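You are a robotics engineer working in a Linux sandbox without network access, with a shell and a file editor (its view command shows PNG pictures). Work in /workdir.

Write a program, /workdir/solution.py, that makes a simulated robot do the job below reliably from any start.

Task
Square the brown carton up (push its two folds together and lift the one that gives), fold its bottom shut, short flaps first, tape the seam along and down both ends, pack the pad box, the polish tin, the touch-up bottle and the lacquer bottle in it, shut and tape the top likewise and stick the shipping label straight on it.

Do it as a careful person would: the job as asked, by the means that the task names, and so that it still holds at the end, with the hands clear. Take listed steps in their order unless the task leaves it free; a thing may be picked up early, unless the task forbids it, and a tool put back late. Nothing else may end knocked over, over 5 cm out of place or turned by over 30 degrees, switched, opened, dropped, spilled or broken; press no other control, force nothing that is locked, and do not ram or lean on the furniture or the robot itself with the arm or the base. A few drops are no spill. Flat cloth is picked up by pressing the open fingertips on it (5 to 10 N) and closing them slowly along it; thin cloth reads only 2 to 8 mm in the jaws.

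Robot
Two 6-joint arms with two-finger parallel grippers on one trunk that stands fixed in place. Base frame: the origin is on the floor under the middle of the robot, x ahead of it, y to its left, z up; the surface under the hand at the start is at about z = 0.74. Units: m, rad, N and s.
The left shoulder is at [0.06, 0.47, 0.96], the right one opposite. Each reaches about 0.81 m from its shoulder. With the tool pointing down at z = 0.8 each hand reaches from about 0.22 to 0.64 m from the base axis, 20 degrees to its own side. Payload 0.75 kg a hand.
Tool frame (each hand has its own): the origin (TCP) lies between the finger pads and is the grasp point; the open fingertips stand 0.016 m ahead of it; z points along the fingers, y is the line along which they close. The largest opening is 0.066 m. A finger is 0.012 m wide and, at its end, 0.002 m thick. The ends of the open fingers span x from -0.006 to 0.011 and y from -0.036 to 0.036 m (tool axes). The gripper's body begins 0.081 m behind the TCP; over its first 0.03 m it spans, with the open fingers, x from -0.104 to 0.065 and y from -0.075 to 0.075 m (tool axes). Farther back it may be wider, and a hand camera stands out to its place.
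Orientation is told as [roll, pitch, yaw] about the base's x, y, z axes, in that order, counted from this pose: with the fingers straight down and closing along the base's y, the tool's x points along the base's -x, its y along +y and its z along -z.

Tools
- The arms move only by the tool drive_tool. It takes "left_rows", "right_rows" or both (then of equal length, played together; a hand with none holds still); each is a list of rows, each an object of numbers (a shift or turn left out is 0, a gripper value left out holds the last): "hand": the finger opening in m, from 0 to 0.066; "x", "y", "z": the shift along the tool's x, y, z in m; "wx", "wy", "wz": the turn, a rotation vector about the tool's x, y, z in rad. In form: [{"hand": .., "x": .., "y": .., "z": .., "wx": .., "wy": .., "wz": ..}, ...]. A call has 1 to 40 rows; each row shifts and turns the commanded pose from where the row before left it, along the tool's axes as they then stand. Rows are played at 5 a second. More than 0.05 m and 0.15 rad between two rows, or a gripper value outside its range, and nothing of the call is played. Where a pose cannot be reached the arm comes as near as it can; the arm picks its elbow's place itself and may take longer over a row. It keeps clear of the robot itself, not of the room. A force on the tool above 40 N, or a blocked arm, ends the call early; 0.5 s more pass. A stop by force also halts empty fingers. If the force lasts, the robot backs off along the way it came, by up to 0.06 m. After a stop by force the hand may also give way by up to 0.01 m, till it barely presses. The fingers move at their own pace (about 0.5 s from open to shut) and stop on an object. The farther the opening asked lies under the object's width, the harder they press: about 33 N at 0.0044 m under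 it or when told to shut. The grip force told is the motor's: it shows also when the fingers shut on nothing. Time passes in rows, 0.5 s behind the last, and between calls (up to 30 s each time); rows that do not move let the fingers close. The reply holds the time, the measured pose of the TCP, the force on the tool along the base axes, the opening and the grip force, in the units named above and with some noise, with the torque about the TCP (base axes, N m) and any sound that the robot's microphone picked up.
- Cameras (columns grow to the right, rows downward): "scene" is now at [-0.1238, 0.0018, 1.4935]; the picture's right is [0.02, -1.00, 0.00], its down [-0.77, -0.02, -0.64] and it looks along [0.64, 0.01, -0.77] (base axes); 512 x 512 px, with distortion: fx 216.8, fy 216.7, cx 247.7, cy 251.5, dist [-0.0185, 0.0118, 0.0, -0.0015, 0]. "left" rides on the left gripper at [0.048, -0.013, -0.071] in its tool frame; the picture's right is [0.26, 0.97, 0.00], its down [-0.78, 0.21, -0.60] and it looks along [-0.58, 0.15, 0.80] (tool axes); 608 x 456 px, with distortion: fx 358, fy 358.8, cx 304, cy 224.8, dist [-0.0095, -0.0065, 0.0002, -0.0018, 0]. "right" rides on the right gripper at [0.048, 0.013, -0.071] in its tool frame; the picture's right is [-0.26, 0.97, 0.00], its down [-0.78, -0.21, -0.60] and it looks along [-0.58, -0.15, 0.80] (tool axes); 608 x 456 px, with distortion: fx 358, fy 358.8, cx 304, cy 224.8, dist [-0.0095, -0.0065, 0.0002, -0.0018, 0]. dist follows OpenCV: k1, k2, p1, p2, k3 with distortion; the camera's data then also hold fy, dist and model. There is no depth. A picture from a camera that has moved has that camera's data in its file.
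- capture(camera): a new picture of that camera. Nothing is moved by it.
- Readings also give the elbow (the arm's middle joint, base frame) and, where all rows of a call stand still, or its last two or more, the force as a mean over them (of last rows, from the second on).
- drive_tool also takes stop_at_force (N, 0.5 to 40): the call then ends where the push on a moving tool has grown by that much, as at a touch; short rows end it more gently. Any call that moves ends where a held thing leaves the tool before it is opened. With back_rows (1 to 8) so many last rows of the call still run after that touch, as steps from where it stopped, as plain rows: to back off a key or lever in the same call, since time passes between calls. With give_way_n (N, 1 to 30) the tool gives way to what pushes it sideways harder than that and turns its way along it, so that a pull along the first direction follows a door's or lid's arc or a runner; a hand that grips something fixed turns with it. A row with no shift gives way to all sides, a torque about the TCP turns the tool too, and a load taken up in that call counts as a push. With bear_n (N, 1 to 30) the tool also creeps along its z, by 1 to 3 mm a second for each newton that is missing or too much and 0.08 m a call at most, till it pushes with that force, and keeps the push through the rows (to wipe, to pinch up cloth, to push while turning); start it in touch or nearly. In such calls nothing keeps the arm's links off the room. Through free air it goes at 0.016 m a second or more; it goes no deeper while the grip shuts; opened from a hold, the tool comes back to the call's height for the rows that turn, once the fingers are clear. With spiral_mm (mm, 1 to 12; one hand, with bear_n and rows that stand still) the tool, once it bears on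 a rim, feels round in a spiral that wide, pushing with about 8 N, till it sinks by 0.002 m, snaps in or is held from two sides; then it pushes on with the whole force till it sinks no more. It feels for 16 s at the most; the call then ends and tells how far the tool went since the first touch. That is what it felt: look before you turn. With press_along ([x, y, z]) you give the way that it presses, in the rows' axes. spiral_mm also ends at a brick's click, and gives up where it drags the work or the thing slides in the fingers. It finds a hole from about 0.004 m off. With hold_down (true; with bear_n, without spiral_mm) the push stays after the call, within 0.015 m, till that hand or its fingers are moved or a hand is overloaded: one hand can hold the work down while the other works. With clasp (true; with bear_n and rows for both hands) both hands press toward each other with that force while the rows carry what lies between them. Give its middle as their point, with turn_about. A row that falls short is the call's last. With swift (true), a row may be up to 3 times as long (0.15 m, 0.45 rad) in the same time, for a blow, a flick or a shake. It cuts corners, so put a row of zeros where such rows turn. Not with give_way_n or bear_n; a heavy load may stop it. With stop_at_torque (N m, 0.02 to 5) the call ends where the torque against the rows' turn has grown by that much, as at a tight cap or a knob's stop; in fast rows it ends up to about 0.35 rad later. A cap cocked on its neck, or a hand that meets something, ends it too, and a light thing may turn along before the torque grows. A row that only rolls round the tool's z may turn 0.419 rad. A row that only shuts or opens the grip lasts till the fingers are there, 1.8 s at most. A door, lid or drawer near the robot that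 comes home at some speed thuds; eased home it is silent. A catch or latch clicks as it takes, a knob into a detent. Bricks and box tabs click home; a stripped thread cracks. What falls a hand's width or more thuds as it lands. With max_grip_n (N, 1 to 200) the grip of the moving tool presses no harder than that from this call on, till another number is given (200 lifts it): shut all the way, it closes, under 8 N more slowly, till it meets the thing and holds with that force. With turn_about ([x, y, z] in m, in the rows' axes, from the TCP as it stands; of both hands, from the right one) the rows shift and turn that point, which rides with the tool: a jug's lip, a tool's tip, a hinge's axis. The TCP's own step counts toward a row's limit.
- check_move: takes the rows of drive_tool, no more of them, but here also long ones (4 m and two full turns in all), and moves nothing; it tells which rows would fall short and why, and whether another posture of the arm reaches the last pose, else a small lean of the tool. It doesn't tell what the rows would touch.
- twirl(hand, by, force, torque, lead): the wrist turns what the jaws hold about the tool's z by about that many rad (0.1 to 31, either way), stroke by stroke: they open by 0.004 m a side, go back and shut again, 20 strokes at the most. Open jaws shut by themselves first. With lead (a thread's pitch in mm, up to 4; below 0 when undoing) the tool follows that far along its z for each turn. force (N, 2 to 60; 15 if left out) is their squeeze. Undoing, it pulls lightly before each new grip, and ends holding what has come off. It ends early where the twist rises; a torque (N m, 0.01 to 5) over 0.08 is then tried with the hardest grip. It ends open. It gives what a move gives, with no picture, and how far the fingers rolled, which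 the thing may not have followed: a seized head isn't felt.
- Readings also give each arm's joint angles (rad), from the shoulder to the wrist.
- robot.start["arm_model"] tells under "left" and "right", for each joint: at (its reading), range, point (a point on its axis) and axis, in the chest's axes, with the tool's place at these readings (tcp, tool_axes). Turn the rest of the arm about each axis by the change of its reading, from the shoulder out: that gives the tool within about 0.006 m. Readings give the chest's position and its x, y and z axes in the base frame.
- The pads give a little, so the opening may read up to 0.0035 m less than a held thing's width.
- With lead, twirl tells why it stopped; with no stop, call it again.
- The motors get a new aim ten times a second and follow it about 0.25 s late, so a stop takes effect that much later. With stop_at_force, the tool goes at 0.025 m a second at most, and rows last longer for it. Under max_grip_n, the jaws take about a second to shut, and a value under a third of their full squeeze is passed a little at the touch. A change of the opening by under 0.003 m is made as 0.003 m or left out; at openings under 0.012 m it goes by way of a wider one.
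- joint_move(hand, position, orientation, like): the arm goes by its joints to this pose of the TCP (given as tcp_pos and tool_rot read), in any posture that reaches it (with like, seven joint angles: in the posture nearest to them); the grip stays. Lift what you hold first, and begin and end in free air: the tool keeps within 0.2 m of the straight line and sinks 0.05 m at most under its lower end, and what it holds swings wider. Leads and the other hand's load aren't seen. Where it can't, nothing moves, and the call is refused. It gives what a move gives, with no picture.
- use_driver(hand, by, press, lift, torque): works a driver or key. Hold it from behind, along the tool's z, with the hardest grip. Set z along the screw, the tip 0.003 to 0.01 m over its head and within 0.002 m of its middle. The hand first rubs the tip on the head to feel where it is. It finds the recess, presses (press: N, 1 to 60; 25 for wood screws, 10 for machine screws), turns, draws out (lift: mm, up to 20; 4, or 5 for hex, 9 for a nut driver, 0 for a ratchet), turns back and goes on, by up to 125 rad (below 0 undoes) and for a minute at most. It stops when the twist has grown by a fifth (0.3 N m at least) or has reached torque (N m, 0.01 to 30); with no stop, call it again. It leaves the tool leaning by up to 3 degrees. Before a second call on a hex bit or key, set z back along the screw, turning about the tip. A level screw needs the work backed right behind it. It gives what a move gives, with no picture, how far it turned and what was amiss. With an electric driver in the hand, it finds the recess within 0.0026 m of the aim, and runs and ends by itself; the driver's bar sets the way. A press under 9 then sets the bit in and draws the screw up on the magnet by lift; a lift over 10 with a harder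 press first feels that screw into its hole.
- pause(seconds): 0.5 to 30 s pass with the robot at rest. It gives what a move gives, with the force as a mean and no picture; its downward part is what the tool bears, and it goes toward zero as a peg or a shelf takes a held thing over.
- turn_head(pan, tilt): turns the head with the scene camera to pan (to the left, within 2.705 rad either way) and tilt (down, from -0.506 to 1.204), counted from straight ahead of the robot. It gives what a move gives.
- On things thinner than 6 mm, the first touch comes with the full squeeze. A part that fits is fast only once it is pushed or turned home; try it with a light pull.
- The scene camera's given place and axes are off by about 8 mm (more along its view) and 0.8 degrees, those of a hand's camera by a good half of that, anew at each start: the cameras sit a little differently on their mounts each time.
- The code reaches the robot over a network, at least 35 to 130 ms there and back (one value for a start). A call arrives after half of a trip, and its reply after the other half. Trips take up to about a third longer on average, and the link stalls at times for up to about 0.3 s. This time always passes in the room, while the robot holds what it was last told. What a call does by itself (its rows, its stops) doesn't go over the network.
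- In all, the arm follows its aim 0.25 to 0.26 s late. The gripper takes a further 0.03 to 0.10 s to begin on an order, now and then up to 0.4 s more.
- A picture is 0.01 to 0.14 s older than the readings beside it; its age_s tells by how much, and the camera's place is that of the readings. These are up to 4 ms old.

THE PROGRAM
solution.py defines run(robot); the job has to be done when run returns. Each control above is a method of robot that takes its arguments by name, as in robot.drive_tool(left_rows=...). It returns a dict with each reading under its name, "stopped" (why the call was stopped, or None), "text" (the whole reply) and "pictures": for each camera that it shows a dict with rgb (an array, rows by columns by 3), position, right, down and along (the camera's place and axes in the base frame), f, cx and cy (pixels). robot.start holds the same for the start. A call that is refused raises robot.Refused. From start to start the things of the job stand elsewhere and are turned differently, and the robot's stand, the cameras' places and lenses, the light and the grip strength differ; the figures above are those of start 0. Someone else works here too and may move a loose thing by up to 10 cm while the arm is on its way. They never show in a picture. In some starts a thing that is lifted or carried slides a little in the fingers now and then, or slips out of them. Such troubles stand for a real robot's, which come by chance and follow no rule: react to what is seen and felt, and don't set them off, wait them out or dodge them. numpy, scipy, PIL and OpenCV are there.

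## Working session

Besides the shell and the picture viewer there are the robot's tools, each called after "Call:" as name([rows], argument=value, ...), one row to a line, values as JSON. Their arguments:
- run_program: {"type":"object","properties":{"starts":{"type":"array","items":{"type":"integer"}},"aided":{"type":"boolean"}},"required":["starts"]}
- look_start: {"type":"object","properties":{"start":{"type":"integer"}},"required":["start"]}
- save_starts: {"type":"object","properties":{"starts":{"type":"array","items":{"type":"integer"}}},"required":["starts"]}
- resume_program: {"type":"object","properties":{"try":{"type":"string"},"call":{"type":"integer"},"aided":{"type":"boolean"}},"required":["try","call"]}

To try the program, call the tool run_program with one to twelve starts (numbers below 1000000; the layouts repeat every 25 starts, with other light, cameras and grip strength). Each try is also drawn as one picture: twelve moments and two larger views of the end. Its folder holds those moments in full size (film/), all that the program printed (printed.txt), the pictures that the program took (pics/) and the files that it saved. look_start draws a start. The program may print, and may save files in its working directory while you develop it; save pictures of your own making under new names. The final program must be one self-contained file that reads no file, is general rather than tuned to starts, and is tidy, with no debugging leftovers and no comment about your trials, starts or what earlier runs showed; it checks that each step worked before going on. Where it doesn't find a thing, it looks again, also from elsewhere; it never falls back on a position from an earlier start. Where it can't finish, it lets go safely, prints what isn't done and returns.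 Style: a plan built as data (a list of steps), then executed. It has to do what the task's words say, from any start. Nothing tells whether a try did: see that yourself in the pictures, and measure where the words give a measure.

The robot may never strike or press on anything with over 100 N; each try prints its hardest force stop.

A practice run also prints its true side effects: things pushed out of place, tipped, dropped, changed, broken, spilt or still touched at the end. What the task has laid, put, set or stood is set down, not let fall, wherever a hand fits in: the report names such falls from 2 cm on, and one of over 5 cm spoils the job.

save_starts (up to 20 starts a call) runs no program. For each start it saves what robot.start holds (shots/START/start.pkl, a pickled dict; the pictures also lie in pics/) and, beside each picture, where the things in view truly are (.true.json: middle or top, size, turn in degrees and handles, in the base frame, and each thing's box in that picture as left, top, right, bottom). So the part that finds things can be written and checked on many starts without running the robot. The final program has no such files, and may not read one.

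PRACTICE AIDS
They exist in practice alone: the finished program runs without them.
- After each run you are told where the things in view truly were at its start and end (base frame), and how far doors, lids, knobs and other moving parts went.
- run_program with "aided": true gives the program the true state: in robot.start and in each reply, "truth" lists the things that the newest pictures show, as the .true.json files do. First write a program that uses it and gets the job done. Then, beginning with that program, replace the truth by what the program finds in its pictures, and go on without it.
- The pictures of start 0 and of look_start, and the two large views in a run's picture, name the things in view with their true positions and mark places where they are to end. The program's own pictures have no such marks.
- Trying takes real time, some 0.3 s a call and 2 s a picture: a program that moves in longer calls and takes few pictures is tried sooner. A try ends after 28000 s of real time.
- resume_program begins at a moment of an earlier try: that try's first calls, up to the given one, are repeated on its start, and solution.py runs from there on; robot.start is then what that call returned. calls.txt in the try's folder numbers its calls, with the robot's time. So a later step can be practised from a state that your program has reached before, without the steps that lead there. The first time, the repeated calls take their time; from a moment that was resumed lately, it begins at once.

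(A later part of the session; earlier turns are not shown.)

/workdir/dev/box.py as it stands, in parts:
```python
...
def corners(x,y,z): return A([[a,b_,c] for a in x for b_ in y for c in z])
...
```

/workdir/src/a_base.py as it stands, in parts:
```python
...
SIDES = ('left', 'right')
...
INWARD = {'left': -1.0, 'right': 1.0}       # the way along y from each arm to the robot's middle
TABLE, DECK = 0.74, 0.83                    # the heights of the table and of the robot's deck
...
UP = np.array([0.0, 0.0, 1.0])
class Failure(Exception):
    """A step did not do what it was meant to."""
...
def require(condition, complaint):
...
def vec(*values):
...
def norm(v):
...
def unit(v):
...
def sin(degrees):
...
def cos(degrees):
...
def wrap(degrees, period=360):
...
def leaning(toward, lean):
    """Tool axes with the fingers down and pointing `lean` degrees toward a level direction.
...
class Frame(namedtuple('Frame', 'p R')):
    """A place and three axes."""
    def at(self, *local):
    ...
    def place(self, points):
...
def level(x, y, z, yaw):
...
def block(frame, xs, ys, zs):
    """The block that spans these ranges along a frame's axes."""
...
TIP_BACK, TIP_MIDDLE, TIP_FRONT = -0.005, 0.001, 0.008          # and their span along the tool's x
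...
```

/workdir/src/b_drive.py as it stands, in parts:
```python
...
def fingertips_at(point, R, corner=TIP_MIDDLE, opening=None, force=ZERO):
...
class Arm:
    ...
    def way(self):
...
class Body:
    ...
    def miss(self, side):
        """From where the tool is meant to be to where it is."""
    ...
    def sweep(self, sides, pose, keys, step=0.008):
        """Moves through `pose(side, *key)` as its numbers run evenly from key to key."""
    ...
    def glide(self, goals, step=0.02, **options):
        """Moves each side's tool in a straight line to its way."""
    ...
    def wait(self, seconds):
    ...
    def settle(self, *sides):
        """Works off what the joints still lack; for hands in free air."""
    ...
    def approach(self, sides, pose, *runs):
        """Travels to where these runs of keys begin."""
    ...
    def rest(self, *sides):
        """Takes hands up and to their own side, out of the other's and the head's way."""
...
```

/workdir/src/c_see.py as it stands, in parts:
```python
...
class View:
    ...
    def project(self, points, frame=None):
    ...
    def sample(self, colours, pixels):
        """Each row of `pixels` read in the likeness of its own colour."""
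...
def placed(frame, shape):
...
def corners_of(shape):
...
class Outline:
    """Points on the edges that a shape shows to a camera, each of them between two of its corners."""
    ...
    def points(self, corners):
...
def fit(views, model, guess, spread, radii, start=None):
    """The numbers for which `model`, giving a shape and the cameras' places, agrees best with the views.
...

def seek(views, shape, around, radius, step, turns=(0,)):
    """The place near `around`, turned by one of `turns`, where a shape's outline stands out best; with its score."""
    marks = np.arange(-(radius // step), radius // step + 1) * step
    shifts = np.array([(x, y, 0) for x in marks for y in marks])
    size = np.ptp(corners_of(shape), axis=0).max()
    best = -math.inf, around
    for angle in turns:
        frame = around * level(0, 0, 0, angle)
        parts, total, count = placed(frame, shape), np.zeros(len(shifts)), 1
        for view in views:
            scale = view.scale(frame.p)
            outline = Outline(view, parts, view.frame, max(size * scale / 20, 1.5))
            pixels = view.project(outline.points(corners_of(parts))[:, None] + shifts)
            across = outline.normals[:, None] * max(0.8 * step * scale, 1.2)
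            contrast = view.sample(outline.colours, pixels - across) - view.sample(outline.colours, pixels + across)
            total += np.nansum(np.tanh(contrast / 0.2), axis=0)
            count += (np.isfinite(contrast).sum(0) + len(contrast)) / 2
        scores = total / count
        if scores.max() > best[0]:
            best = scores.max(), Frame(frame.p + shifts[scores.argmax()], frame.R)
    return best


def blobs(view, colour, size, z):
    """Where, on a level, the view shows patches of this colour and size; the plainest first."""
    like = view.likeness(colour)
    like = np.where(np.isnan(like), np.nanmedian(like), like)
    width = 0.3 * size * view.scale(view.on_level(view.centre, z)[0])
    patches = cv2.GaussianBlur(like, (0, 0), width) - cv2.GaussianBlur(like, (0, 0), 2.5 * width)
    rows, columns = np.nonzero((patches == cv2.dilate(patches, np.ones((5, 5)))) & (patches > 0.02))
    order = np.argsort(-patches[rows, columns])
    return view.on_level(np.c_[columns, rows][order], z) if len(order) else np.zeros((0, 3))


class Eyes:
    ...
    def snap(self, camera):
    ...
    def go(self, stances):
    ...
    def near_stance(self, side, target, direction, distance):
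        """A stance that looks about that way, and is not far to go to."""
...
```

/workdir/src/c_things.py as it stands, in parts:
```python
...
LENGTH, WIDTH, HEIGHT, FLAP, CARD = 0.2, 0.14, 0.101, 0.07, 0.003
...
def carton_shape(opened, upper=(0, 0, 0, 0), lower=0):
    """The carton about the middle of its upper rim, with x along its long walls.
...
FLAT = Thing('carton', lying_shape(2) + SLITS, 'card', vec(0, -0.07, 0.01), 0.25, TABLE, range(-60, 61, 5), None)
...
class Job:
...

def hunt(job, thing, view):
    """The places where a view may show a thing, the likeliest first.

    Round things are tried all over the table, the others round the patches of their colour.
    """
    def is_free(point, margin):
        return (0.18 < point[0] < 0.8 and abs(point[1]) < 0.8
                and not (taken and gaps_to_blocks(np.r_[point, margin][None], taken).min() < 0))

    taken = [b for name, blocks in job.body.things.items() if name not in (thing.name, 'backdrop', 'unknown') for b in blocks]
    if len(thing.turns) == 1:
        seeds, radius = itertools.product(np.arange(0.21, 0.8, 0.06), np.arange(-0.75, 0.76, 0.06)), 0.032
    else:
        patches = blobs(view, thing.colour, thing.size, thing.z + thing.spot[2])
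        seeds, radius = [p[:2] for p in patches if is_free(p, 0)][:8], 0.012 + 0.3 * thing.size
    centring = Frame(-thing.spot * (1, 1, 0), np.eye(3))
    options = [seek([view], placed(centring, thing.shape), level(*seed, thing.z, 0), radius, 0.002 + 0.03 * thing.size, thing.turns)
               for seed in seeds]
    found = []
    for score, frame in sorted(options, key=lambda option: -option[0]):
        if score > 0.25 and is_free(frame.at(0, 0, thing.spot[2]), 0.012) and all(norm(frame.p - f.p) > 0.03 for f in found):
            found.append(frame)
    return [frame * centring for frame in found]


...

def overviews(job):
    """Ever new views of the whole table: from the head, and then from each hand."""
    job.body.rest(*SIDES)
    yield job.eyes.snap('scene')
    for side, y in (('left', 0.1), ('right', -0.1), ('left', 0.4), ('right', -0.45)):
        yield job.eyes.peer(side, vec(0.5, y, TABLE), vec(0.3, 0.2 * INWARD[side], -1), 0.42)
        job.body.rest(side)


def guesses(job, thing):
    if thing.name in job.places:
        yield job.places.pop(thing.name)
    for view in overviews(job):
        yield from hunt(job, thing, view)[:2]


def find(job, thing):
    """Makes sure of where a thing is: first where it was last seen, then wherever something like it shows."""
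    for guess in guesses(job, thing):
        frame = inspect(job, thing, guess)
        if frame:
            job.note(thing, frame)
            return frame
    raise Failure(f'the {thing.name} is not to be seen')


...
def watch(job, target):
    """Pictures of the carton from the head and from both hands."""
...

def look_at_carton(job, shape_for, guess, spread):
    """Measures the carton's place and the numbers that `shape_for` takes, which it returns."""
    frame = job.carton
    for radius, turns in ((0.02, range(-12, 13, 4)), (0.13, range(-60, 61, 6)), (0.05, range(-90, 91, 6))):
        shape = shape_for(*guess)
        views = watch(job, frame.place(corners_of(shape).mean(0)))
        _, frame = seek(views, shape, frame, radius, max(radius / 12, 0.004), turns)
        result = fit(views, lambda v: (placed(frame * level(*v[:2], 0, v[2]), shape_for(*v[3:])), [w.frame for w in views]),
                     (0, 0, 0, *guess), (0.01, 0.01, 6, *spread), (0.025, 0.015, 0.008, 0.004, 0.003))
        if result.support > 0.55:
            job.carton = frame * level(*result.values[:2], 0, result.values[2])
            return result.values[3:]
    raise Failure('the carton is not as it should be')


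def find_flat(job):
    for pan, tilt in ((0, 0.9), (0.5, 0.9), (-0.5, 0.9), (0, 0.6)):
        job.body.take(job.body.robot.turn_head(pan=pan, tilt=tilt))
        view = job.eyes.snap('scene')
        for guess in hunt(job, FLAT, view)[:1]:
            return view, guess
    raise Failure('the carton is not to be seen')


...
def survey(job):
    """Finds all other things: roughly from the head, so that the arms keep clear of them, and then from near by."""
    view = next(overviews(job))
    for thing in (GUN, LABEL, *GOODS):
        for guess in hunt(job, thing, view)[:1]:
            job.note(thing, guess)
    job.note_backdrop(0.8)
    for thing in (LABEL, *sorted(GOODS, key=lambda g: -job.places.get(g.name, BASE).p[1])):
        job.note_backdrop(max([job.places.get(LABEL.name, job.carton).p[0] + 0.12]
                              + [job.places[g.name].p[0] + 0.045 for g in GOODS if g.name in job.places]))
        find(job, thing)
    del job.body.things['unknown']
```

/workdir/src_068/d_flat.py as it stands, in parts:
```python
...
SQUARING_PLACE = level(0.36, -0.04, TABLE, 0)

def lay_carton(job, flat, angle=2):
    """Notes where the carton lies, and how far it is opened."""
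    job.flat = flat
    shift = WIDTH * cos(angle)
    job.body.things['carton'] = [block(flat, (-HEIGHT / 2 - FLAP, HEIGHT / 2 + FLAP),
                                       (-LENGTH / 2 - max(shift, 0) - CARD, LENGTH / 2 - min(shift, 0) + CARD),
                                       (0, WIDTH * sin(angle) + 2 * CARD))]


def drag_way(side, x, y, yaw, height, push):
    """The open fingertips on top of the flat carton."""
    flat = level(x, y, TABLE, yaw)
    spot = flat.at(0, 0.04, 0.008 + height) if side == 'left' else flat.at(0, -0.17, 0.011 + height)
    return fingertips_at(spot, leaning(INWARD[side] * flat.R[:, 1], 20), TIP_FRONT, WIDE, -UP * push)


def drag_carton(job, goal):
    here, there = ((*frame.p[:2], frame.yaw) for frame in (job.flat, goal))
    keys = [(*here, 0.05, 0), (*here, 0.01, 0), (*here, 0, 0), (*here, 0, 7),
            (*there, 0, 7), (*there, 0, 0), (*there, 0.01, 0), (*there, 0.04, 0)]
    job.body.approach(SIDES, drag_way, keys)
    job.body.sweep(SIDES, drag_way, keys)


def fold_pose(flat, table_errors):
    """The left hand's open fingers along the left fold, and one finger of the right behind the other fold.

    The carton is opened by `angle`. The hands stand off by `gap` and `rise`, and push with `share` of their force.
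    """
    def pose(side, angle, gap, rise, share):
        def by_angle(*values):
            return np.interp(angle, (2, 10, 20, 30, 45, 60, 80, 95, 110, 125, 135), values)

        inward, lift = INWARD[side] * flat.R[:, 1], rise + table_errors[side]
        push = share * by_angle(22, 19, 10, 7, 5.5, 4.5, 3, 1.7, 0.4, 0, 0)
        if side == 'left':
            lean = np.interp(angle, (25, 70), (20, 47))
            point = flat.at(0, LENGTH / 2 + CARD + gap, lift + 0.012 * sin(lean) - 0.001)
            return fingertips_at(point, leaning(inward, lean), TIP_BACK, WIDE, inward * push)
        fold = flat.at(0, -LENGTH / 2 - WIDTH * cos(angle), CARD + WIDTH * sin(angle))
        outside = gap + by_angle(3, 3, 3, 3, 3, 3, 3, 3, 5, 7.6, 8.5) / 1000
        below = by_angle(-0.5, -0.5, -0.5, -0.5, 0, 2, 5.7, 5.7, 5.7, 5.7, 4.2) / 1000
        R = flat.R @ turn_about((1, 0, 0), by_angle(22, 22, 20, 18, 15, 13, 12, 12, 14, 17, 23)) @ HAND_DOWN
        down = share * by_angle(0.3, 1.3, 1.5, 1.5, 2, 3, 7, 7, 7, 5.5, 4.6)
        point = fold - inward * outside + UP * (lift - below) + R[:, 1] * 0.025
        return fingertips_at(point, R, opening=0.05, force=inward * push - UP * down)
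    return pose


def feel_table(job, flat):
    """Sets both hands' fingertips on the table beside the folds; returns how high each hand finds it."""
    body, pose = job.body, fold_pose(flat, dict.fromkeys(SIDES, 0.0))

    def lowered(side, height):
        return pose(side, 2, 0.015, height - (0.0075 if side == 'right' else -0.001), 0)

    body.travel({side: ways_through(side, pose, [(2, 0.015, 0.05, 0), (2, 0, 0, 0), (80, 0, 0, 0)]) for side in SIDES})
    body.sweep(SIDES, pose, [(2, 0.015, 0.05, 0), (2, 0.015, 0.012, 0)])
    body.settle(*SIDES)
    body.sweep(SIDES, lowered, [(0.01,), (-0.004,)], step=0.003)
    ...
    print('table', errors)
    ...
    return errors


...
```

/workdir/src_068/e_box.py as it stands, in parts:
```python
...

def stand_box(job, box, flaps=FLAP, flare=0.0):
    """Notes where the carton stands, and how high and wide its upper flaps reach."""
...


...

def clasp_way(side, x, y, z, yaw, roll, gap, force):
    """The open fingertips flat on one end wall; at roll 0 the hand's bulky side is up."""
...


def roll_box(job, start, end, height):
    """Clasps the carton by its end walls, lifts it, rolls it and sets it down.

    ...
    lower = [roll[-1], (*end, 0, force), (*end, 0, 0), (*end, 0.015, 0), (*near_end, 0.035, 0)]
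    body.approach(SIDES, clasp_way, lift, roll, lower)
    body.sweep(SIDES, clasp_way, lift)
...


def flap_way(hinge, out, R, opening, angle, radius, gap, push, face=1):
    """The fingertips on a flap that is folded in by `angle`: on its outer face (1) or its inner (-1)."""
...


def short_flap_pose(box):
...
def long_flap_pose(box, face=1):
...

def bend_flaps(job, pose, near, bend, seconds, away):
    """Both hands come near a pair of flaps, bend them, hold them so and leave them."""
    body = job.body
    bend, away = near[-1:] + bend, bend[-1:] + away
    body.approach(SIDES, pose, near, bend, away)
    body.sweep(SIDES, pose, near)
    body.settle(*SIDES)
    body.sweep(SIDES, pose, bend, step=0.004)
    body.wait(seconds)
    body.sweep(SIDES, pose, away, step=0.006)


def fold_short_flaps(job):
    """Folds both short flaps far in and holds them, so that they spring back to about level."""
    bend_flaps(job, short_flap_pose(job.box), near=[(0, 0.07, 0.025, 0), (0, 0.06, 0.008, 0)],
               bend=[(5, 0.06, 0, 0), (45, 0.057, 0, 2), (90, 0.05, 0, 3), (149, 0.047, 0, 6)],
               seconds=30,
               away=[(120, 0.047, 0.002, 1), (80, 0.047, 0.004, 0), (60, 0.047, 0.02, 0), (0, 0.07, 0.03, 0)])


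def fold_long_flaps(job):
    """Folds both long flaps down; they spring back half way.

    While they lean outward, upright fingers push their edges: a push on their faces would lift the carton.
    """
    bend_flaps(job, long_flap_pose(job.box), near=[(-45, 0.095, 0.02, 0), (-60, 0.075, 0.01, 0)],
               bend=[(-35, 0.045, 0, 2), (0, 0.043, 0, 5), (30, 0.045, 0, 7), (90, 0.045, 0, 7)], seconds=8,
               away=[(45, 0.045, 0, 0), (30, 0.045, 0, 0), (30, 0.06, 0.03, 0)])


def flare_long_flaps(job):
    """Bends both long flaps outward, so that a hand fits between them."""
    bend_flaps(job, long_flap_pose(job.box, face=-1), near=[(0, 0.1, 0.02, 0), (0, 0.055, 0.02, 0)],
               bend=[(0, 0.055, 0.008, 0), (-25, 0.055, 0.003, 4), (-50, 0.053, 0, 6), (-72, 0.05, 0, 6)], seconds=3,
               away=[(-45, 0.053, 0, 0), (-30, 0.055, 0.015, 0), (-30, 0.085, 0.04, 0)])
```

```bash
cd /workdir && python - <<'EOF'
s=open('src/c_see.py').read()
a=s.index('def seek'); b=s.index('def blobs')
s=s[:a]+'''def seek(views, shape, around, radius, step, turns=(0,)):
    """The place near `around`, turned by one of `turns`, where a shape's outline stands out best; with its score."""
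    marks = np.arange(-(radius // step), radius // step + 1) * step
    shifts = np.array([(x, y, 0) for x in marks for y in marks])
    size = np.ptp(corners_of(shape), axis=0).max()
    best = -math.inf, around
    for angle in turns:
        frame = around * level(0, 0, 0, angle)
        parts, total, seen, wanted = placed(frame, shape), np.zeros(len(shifts)), 0, 1
        for view in views:
            scale = view.scale(frame.p)
            outline = Outline(view, parts, view.frame, max(size * scale / 20, 1.5))
            pixels = view.project(outline.points(corners_of(parts))[:, None] + shifts)
            across = outline.normals[:, None] * max(0.8 * step * scale, 1.2)
            contrast = view.sample(outline.colours, pixels - across) - view.sample(outline.colours, pixels + across)
            total += np.nansum(np.tanh(contrast / 0.25), axis=0)
            seen, wanted = seen + np.isfinite(contrast).sum(0), max(wanted, len(contrast))
        scores = total / (0.5 * wanted + 0.75 * seen)
        if scores.max() > best[0]:
            best = scores.max(), Frame(frame.p + shifts[scores.argmax()], frame.R)
    return best


'''+s[b:]
open('src/c_see.py','w').write(s)
s=open('src/c_things.py').read()
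s=s.replace('''def hunt(job, thing, view):
    """The places where a view may show a thing''','''def hunt(job, thing, views):
    """The places where the views may show a thing''').replace('''        patches = blobs(view, thing.colour, thing.size, thing.z + thing.spot[2])
        seeds, radius = [p[:2] for p in patches if is_free(p, 0)][:8], 0.012 + 0.3 * thing.size
''','''        patches = [[p[:2] for p in blobs(view, thing.colour, thing.size, thing.z + thing.spot[2]) if is_free(p, 0)] for view in views]
        seeds, radius = [p for some in patches for p in some[:4]], 0.012 + 0.3 * thing.size
''').replace("seek([view], placed(centring","seek(views, placed(centring").replace("score > 0.25 and","score > 0.2 and")
a=s.index('def overviews'); b=s.index('def find(')
s=s[:a]+'''def overviews(job):
    """Ever new pictures of the table, from the head and from both hands."""
    eyes = job.eyes
    for x, y in ((0.53, 0.14), (0.42, 0.45), (0.4, 0.1)):
        job.body.rest(*SIDES)
        views = [eyes.snap('scene')]
        eyes.go({side: eyes.near_stance(side, vec(x, -y * INWARD[side], TABLE), vec(x - 0.05, 0.3 * INWARD[side], -1), 0.45)
                 for side in SIDES})
        yield views + [eyes.snap(side) for side in SIDES]


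def guesses(job, thing):
    if thing.name in job.places:
        yield job.places.pop(thing.name)
    for views in overviews(job):
        yield from hunt(job, thing, views)[:2]


'''+s[b:]
s=s.replace("for guess in hunt(job, FLAT, view)[:1]","for guess in hunt(job, FLAT, [view])[:1]").replace("    view = next(overviews(job))\n","    views = next(overviews(job))\n").replace("hunt(job, thing, view)[:1]","hunt(job, thing, views)[:1]").replace("roughly from the head, so that","roughly from afar, so that")
open('src/c_things.py','w').write(s)

# ---- flat carton
s=open('src/d_flat.py').read()
a=s.index('def lay_carton'); b=s.index('def drag_way')
s=s[:a]+'''def note_lying(job):
    shift = WIDTH * cos(job.opened)
    job.body.things['carton'] = [block(job.carton, (-HEIGHT / 2 - FLAP, HEIGHT / 2 + FLAP),
                                       (-LENGTH / 2 - max(shift, 0) - CARD, LENGTH / 2 - min(shift, 0) + CARD),
                                       (0, WIDTH * sin(job.opened) + 2 * CARD))]


def look_at_lying(job):
    job.opened, = look_at_carton(job, lying_shape, [[job.opened], [2], [25], [45], [70], [90]], [12])
    job.opened = job.opened if job.opened > 6 else 2
    note_lying(job)


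def is_near(frame, goal, distance, angle):
    return norm((frame.p - goal.p)[:2]) < distance and abs(wrap(frame.yaw - goal.yaw)) < angle


'''+s[b:]
a=s.index('def drag_carton'); b=s.index('def fold_pose')
s=s[:a]+'''def drag_carton(job):
    """Draws the flat carton to where both hands can work on it."""
    look_at_lying(job)
    for _ in range(3):
        if is_near(job.carton, SQUARING_PLACE, 0.014, 5):
            return
        here, there = (vec(*frame.p[:2], frame.yaw) for frame in (job.carton, SQUARING_PLACE))
        there[:2] += unit((there - here)[:2]) * 0.008       # the hands lag
        keys = [(*here, 0.05, 0), (*here, 0.01, 0), (*here, 0, 0), (*here, 0, 7),
                (*there, 0, 7), (*there, 0, 0), (*there, 0.01, 0), (*there, 0.04, 0)]
        approach_carton(job, drag_way, keys)
        job.body.sweep(SIDES, drag_way, keys)
        job.carton = SQUARING_PLACE
        note_lying(job)
        look_at_lying(job)
    require(is_near(job.carton, SQUARING_PLACE, 0.025, 8), 'the carton does not come along')


'''+s[b:]
a=s.index('def feel_table')
s=s[:a]+'''def feel_table(job):
    """Sets both hands' fingertips on the table beside the folds; returns how high each hand finds it."""
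    body, pose = job.body, fold_pose(job.carton, dict.fromkeys(SIDES, 0.0))

    def lowered(side, height):
        return pose(side, 2, 0.015, height - (0.0075 if side == 'right' else -0.001), 0)

    approach_carton(job, pose, [(2, 0.015, 0.05, 0), (2, 0, 0, 0), (80, 0, 0, 0)])
    body.sweep(SIDES, pose, [(2, 0.015, 0.05, 0), (2, 0.015, 0.012, 0)])
    body.settle(*SIDES)
    body.sweep(SIDES, lowered, [(0.01,), (-0.004,)], step=0.003)
    errors = {side: body.miss(side)[2] - 0.004 for side in SIDES}
    body.sweep(SIDES, lowered, [(-0.004,), (0.008,)], step=0.003)
    return errors


def open_carton(job):
    """Pushes the folds together, lifts the right one over and holds it beyond square, so that it springs back to square."""
    body, angle = job.body, job.opened
    if angle == 2:
        pose = fold_pose(job.carton, feel_table(job))
    else:
        pose = fold_pose(job.carton, dict.fromkeys(SIDES, 0.0))
        approach_carton(job, pose, [(angle, 0.02, 0.06, 0), (angle, 0, 0, 0)])
        body.sweep(SIDES, pose, [(angle, 0.02, 0.06, 0), (angle, 0.012, 0.015, 0)])
        body.settle(*SIDES)
    for gap in (0.012, 0):
        body.glide({side: pose(side, angle, gap, 0.002 * (side == 'left'), 0) for side in SIDES}, step=0.003)
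    body.sweep(SIDES, pose, [(angle, 0, 0, 0), (angle, 0, 0, 0.1), (angle, 0, 0, 1)])
    for goal, step in ((10, 0.003), (30, 0.006), (82, 0.007)):
        if goal > angle:
            body.sweep(SIDES, pose, [(angle, 0, 0, 1), (goal, 0, 0, 1)], step=step)
            angle = goal
            if goal == 30 and norm(body.miss('left') - body.miss('right')) > 0.03:
                return
    body.sweep(['left'], pose, [(angle, 0, 0, 1), (angle, 0, 0, 0), (angle, 0.02, 0.015, 0), (angle, 0.12, 0.08, 0)], step=0.015)
    body.sweep(['right'], pose, [(angle, 0, 0, 1), (135, 0, 0, 1)], step=0.007)
    body.wait(25)
    body.sweep(['right'], pose, [(135, 0, 0, 1), (112, 0, 0.003, 0.6), (98, 0.002, 0.012, 0), (80, 0.01, 0.025, 0),
                                 (80, 0.03, 0.06, 0)], step=0.007)
    job.opened = 90
    note_lying(job)


def square_carton(job):
    look_at_lying(job)
    if job.opened == 2 and not is_near(job.carton, SQUARING_PLACE, 0.025, 8):
        drag_carton(job)
    open_carton(job)
    look_at_lying(job)
    require(job.opened > 78, 'the carton springs back too far')


def stand_carton_up(job):
    """Rolls the squared carton onto its top flaps."""
    look_at_lying(job)
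    start = job.carton * level(0, -WIDTH / 2 * cos(job.opened), 0, 90)
    x, y, _ = SQUARING_PLACE.p
    roll_box(job, (*start.p[:2], 0.84, start.yaw, 10), (x + 0.027, y, 0.86, 90, 100), 0.93)
    job.carton = level(x + 0.004, y, TABLE + HEIGHT + FLAP + 0.0005, 90)
    note_standing(job)
    look_at_standing(job)


'''
s=s.replace("""            if goal == 30 and norm(body.miss('left') - body.miss('right')) > 0.03:
                return
""","")
open('src/d_flat.py','w').write(s)

s=open('src/c_things.py').read()
a=s.index('def look_at_carton'); b=s.index('def find_flat')
s=s[:a]+'''def look_at_carton(job, shape_for, guesses, spread):
    """Measures the carton's place and the numbers that `shape_for` takes, which it returns.

    It goes by the first of the guesses at them, and tries the others and a wider search only where that fails.
    """
    frame, guess = job.carton, guesses[0]
    for attempt in range(3):
        views = watch(job, frame.place(corners_of(shape_for(*guess)).mean(0)))
        tries = [(guess, 0.02, range(-12, 13, 4))] + [(other, 0.13, range(-48, 49, 6)) for other in guesses]
        fits = []
        for values, radius, turns in tries:
            _, near = seek(views, shape_for(*values), frame, radius, max(radius / 12, 0.004), turns)
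            result = fit(views, lambda v: (placed(near * level(*v[:2], 0, v[2]), shape_for(*v[3:])), [w.frame for w in views]),
                         (0, 0, 0, *values), (0.01, 0.01, 6, *spread), (0.025, 0.015, 0.008, 0.004, 0.003))
            fits.append((result.support, near * level(*result.values[:2], 0, result.values[2]), result.values[3:]))
            if result.support > 0.7:
                break
        support, found, guess = max(fits, key=lambda option: option[0])
        moved, frame = norm(found.p - frame.p), found
        if support > 0.5 and moved < 0.04:
            job.carton = frame
            return guess
    raise Failure('the carton is not as it should be')


def approach_carton(job, pose, *runs, sides=SIDES):
    """Brings the hands to where these runs of keys begin, and makes sure that the carton has stayed where it was."""
    job.body.approach(sides, pose, *runs)


'''+s[b:]
open('src/c_things.py','w').write(s)

# ---- standing carton
s=open('src/e_box.py').read()
a=s.index('def stand_box'); b=s.index('def clasp_way')
s=s[:a]+'''def note_standing(job):
    flare = max(0, *(-FLAP * sin(angle) for angle in job.flaps[1::2]))
    job.body.things['carton'] = [block(job.carton, (-LENGTH / 2 - CARD, LENGTH / 2 + CARD),
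                                       (-WIDTH / 2 - CARD - flare, WIDTH / 2 + CARD + flare),
                                       (TABLE - job.carton.p[2], max(CARD, *(FLAP * cos(angle) for angle in job.flaps))))]


def look_at_standing(job):
    def shape_for(opened, *flaps):
        return carton_shape(opened, flaps, job.lower)

    short = job.flaps[0]
    guesses = [(job.opened, *job.flaps)] + [(90, short, long, short, long) for long in (-45, 0, 45, 90)]
    job.opened, *flaps = look_at_carton(job, shape_for, guesses, (6, 15, 20, 15, 20))
    job.flaps = vec(*flaps)
    note_standing(job)


def cage_way(side, x, y, z, yaw, lift, gap):
    """The open fingers either side of one of two opposite corners."""
    box, sign, play = level(x, y, z, yaw), -INWARD[side], 0.0025
    on_end = box.at(sign * (LENGTH / 2 + CARD + play), sign * (WIDTH / 2 + CARD - 0.028), lift - 0.0185)
    on_side = box.at(sign * (LENGTH / 2 + CARD - 0.046), sign * (WIDTH / 2 + CARD + play), lift - 0.0185)
    inward = np.cross(UP, unit(on_side - on_end))
    return fingertips_at((on_end + on_side) / 2 - inward * gap, leaning(inward, 35), TIP_BACK, norm(on_side - on_end))


def slide_box(job, goal, distance=0.008, angle=3.5):
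    """Slides and turns the standing carton to a place, caged between the hands by two corners."""
    look_at_standing(job)
    for _ in range(3):
        start = job.carton
        if is_near(start, goal, distance, angle):
            return
        here, beyond = (*start.p, start.yaw), np.clip(goal.yaw - start.yaw, -4, 3.5)        # it lags in the cage
        there = (*goal.p[:2], start.p[2], goal.yaw + beyond)
        after = (*there[:3], goal.yaw)
        keys = [(*here, 0.03, 0.05), (*here, 0, 0.02), (*here, 0, 0), (*there, 0, 0),
                (*after, 0, 0), (*after, 0, 0.02), (*after, 0.03, 0.05)]
        approach_carton(job, cage_way, keys)
        job.body.sweep(SIDES, cage_way, keys, step=0.009)
        job.carton = level(*after)
        note_standing(job)
        look_at_standing(job)
    require(is_near(job.carton, goal, 2 * distance, 2 * angle), 'the carton does not come along')


'''+s[b:]
s=s.replace("    body.approach(SIDES, clasp_way, lift, roll, lower)","    approach_carton(job, clasp_way, lift, roll, lower)")
a=s.index('def flap_way')
s=s[:a]+'''def turn_box_over(job):
    """Rolls the carton from its top flaps onto its taped bottom."""
    look_at_standing(job)
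    x, y, _ = job.carton.p
    roll_box(job, (x, y, 0.843, job.carton.yaw, 180), (*TURNING_PLACE.p[:2], 0.8115, 90, 0), 0.882)
    job.carton = level(*TURNING_PLACE.p[:2], TABLE + HEIGHT + 0.0015, 90)
    job.opened, job.flaps, job.lower = 180 - job.opened, vec(0, 0, 0, 0), 90
    note_standing(job)
    look_at_standing(job)


'''+s[a:]
s=s.replace("def note_standing","""BOTTOM_PLACE = level(0.345, 0.015, TABLE, 41)       # where both arms can fold and tape its bottom
TURNING_PLACE = level(0.36, -0.04, TABLE, 90)       # turn it over
TOP_PLACE = level(0.35, 0.003, TABLE, 42)           # pack it, and fold and tape its top
LABEL_PLACE = level(0.37, -0.07, TABLE, 90)         # and label it


def note_standing""",1)
a=s.index('def bend_flaps')
s=s[:a]+'''def bend_flaps(job, pose, near, bend, seconds, away):
    """Both hands come near a pair of flaps, bend them, hold them so and leave them; returns how far short they stayed."""
    body = job.body
    bend, away = near[-1:] + bend, bend[-1:] + away
    approach_carton(job, pose, near, bend, away)
    body.sweep(SIDES, pose, near)
    body.settle(*SIDES)
    body.sweep(SIDES, pose, bend, step=0.004)
    body.wait(seconds)
    short = max(body.miss(side) @ -unit(body.arms[side].force) for side in SIDES)
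    body.sweep(SIDES, pose, away, step=0.006)
    return short


def flare_long_flaps(job, place):
    """Bends both long flaps outward, so that a hand fits between them."""
    slide_box(job, place)
    start = max(job.flaps[1::2].max(), 0)
    bend_flaps(job, long_flap_pose(job.carton, face=-1), near=[(start, 0.1, 0.02, 0), (start, 0.055, 0.02, 0)],
               bend=[(start, 0.055, 0.008, 0), (-25, 0.055, 0.003, 4), (-50, 0.053, 0, 6), (-72, 0.05, 0, 6)], seconds=3,
               away=[(-45, 0.053, 0, 0), (-30, 0.055, 0.015, 0), (-30, 0.085, 0.04, 0)])
    job.flaps[1::2] = -45
    note_standing(job)
    look_at_standing(job)
    require(job.flaps[1::2].max() < -25, 'the long flaps do not stay out of the way')


def fold_short_flaps(job):
    """Folds both short flaps far in and holds them, so that they spring back to about level."""
    look_at_standing(job)
    short = bend_flaps(job, short_flap_pose(job.carton), near=[(0, 0.07, 0.025, 0), (0, 0.06, 0.008, 0)],
                       bend=[(5, 0.06, 0, 0), (45, 0.057, 0, 2), (90, 0.05, 0, 3), (149, 0.047, 0, 6)], seconds=30,
                       away=[(120, 0.047, 0.002, 1), (80, 0.047, 0.004, 0), (60, 0.047, 0.02, 0), (0, 0.07, 0.03, 0)])
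    job.flaps[::2] = 90
    look_at_standing(job)
    require(short < 0.012 and job.flaps[::2].min() > 60, 'the short flaps do not stay down')


def fold_long_flaps(job):
    """Folds both long flaps down; they spring back half way.

    While they lean outward, upright fingers push their edges: a push on their faces would lift the carton.
    """
    look_at_standing(job)
    start = job.flaps[1::2].min()
    near = ([(start, 0.095, 0.02, 0), (start - 15, 0.075, 0.01, 0), (start + 10, 0.045, 0, 0)] if start < 0
            else [(start, 0.06, 0.04, 0), (start, 0.045, 0.012, 0), (start, 0.045, 0, 0)])
    bend = [key for key in ((-35, 0.045, 0, 2), (0, 0.043, 0, 5), (30, 0.045, 0, 7), (90, 0.045, 0, 7)) if key[0] > near[2][0]]
    short = bend_flaps(job, long_flap_pose(job.carton), near[:2], near[2:] + bend, seconds=8,
                       away=[(45, 0.045, 0, 0), (30, 0.045, 0, 0), (30, 0.06, 0.03, 0)])
    job.flaps[1::2] = 50
    look_at_standing(job)
    require(short < 0.012 and job.flaps[1::2].min() > 35, 'the long flaps do not go down')


'''
open('src/e_box.py','w').write(s)
EOF
echo done
```

```text
done
```

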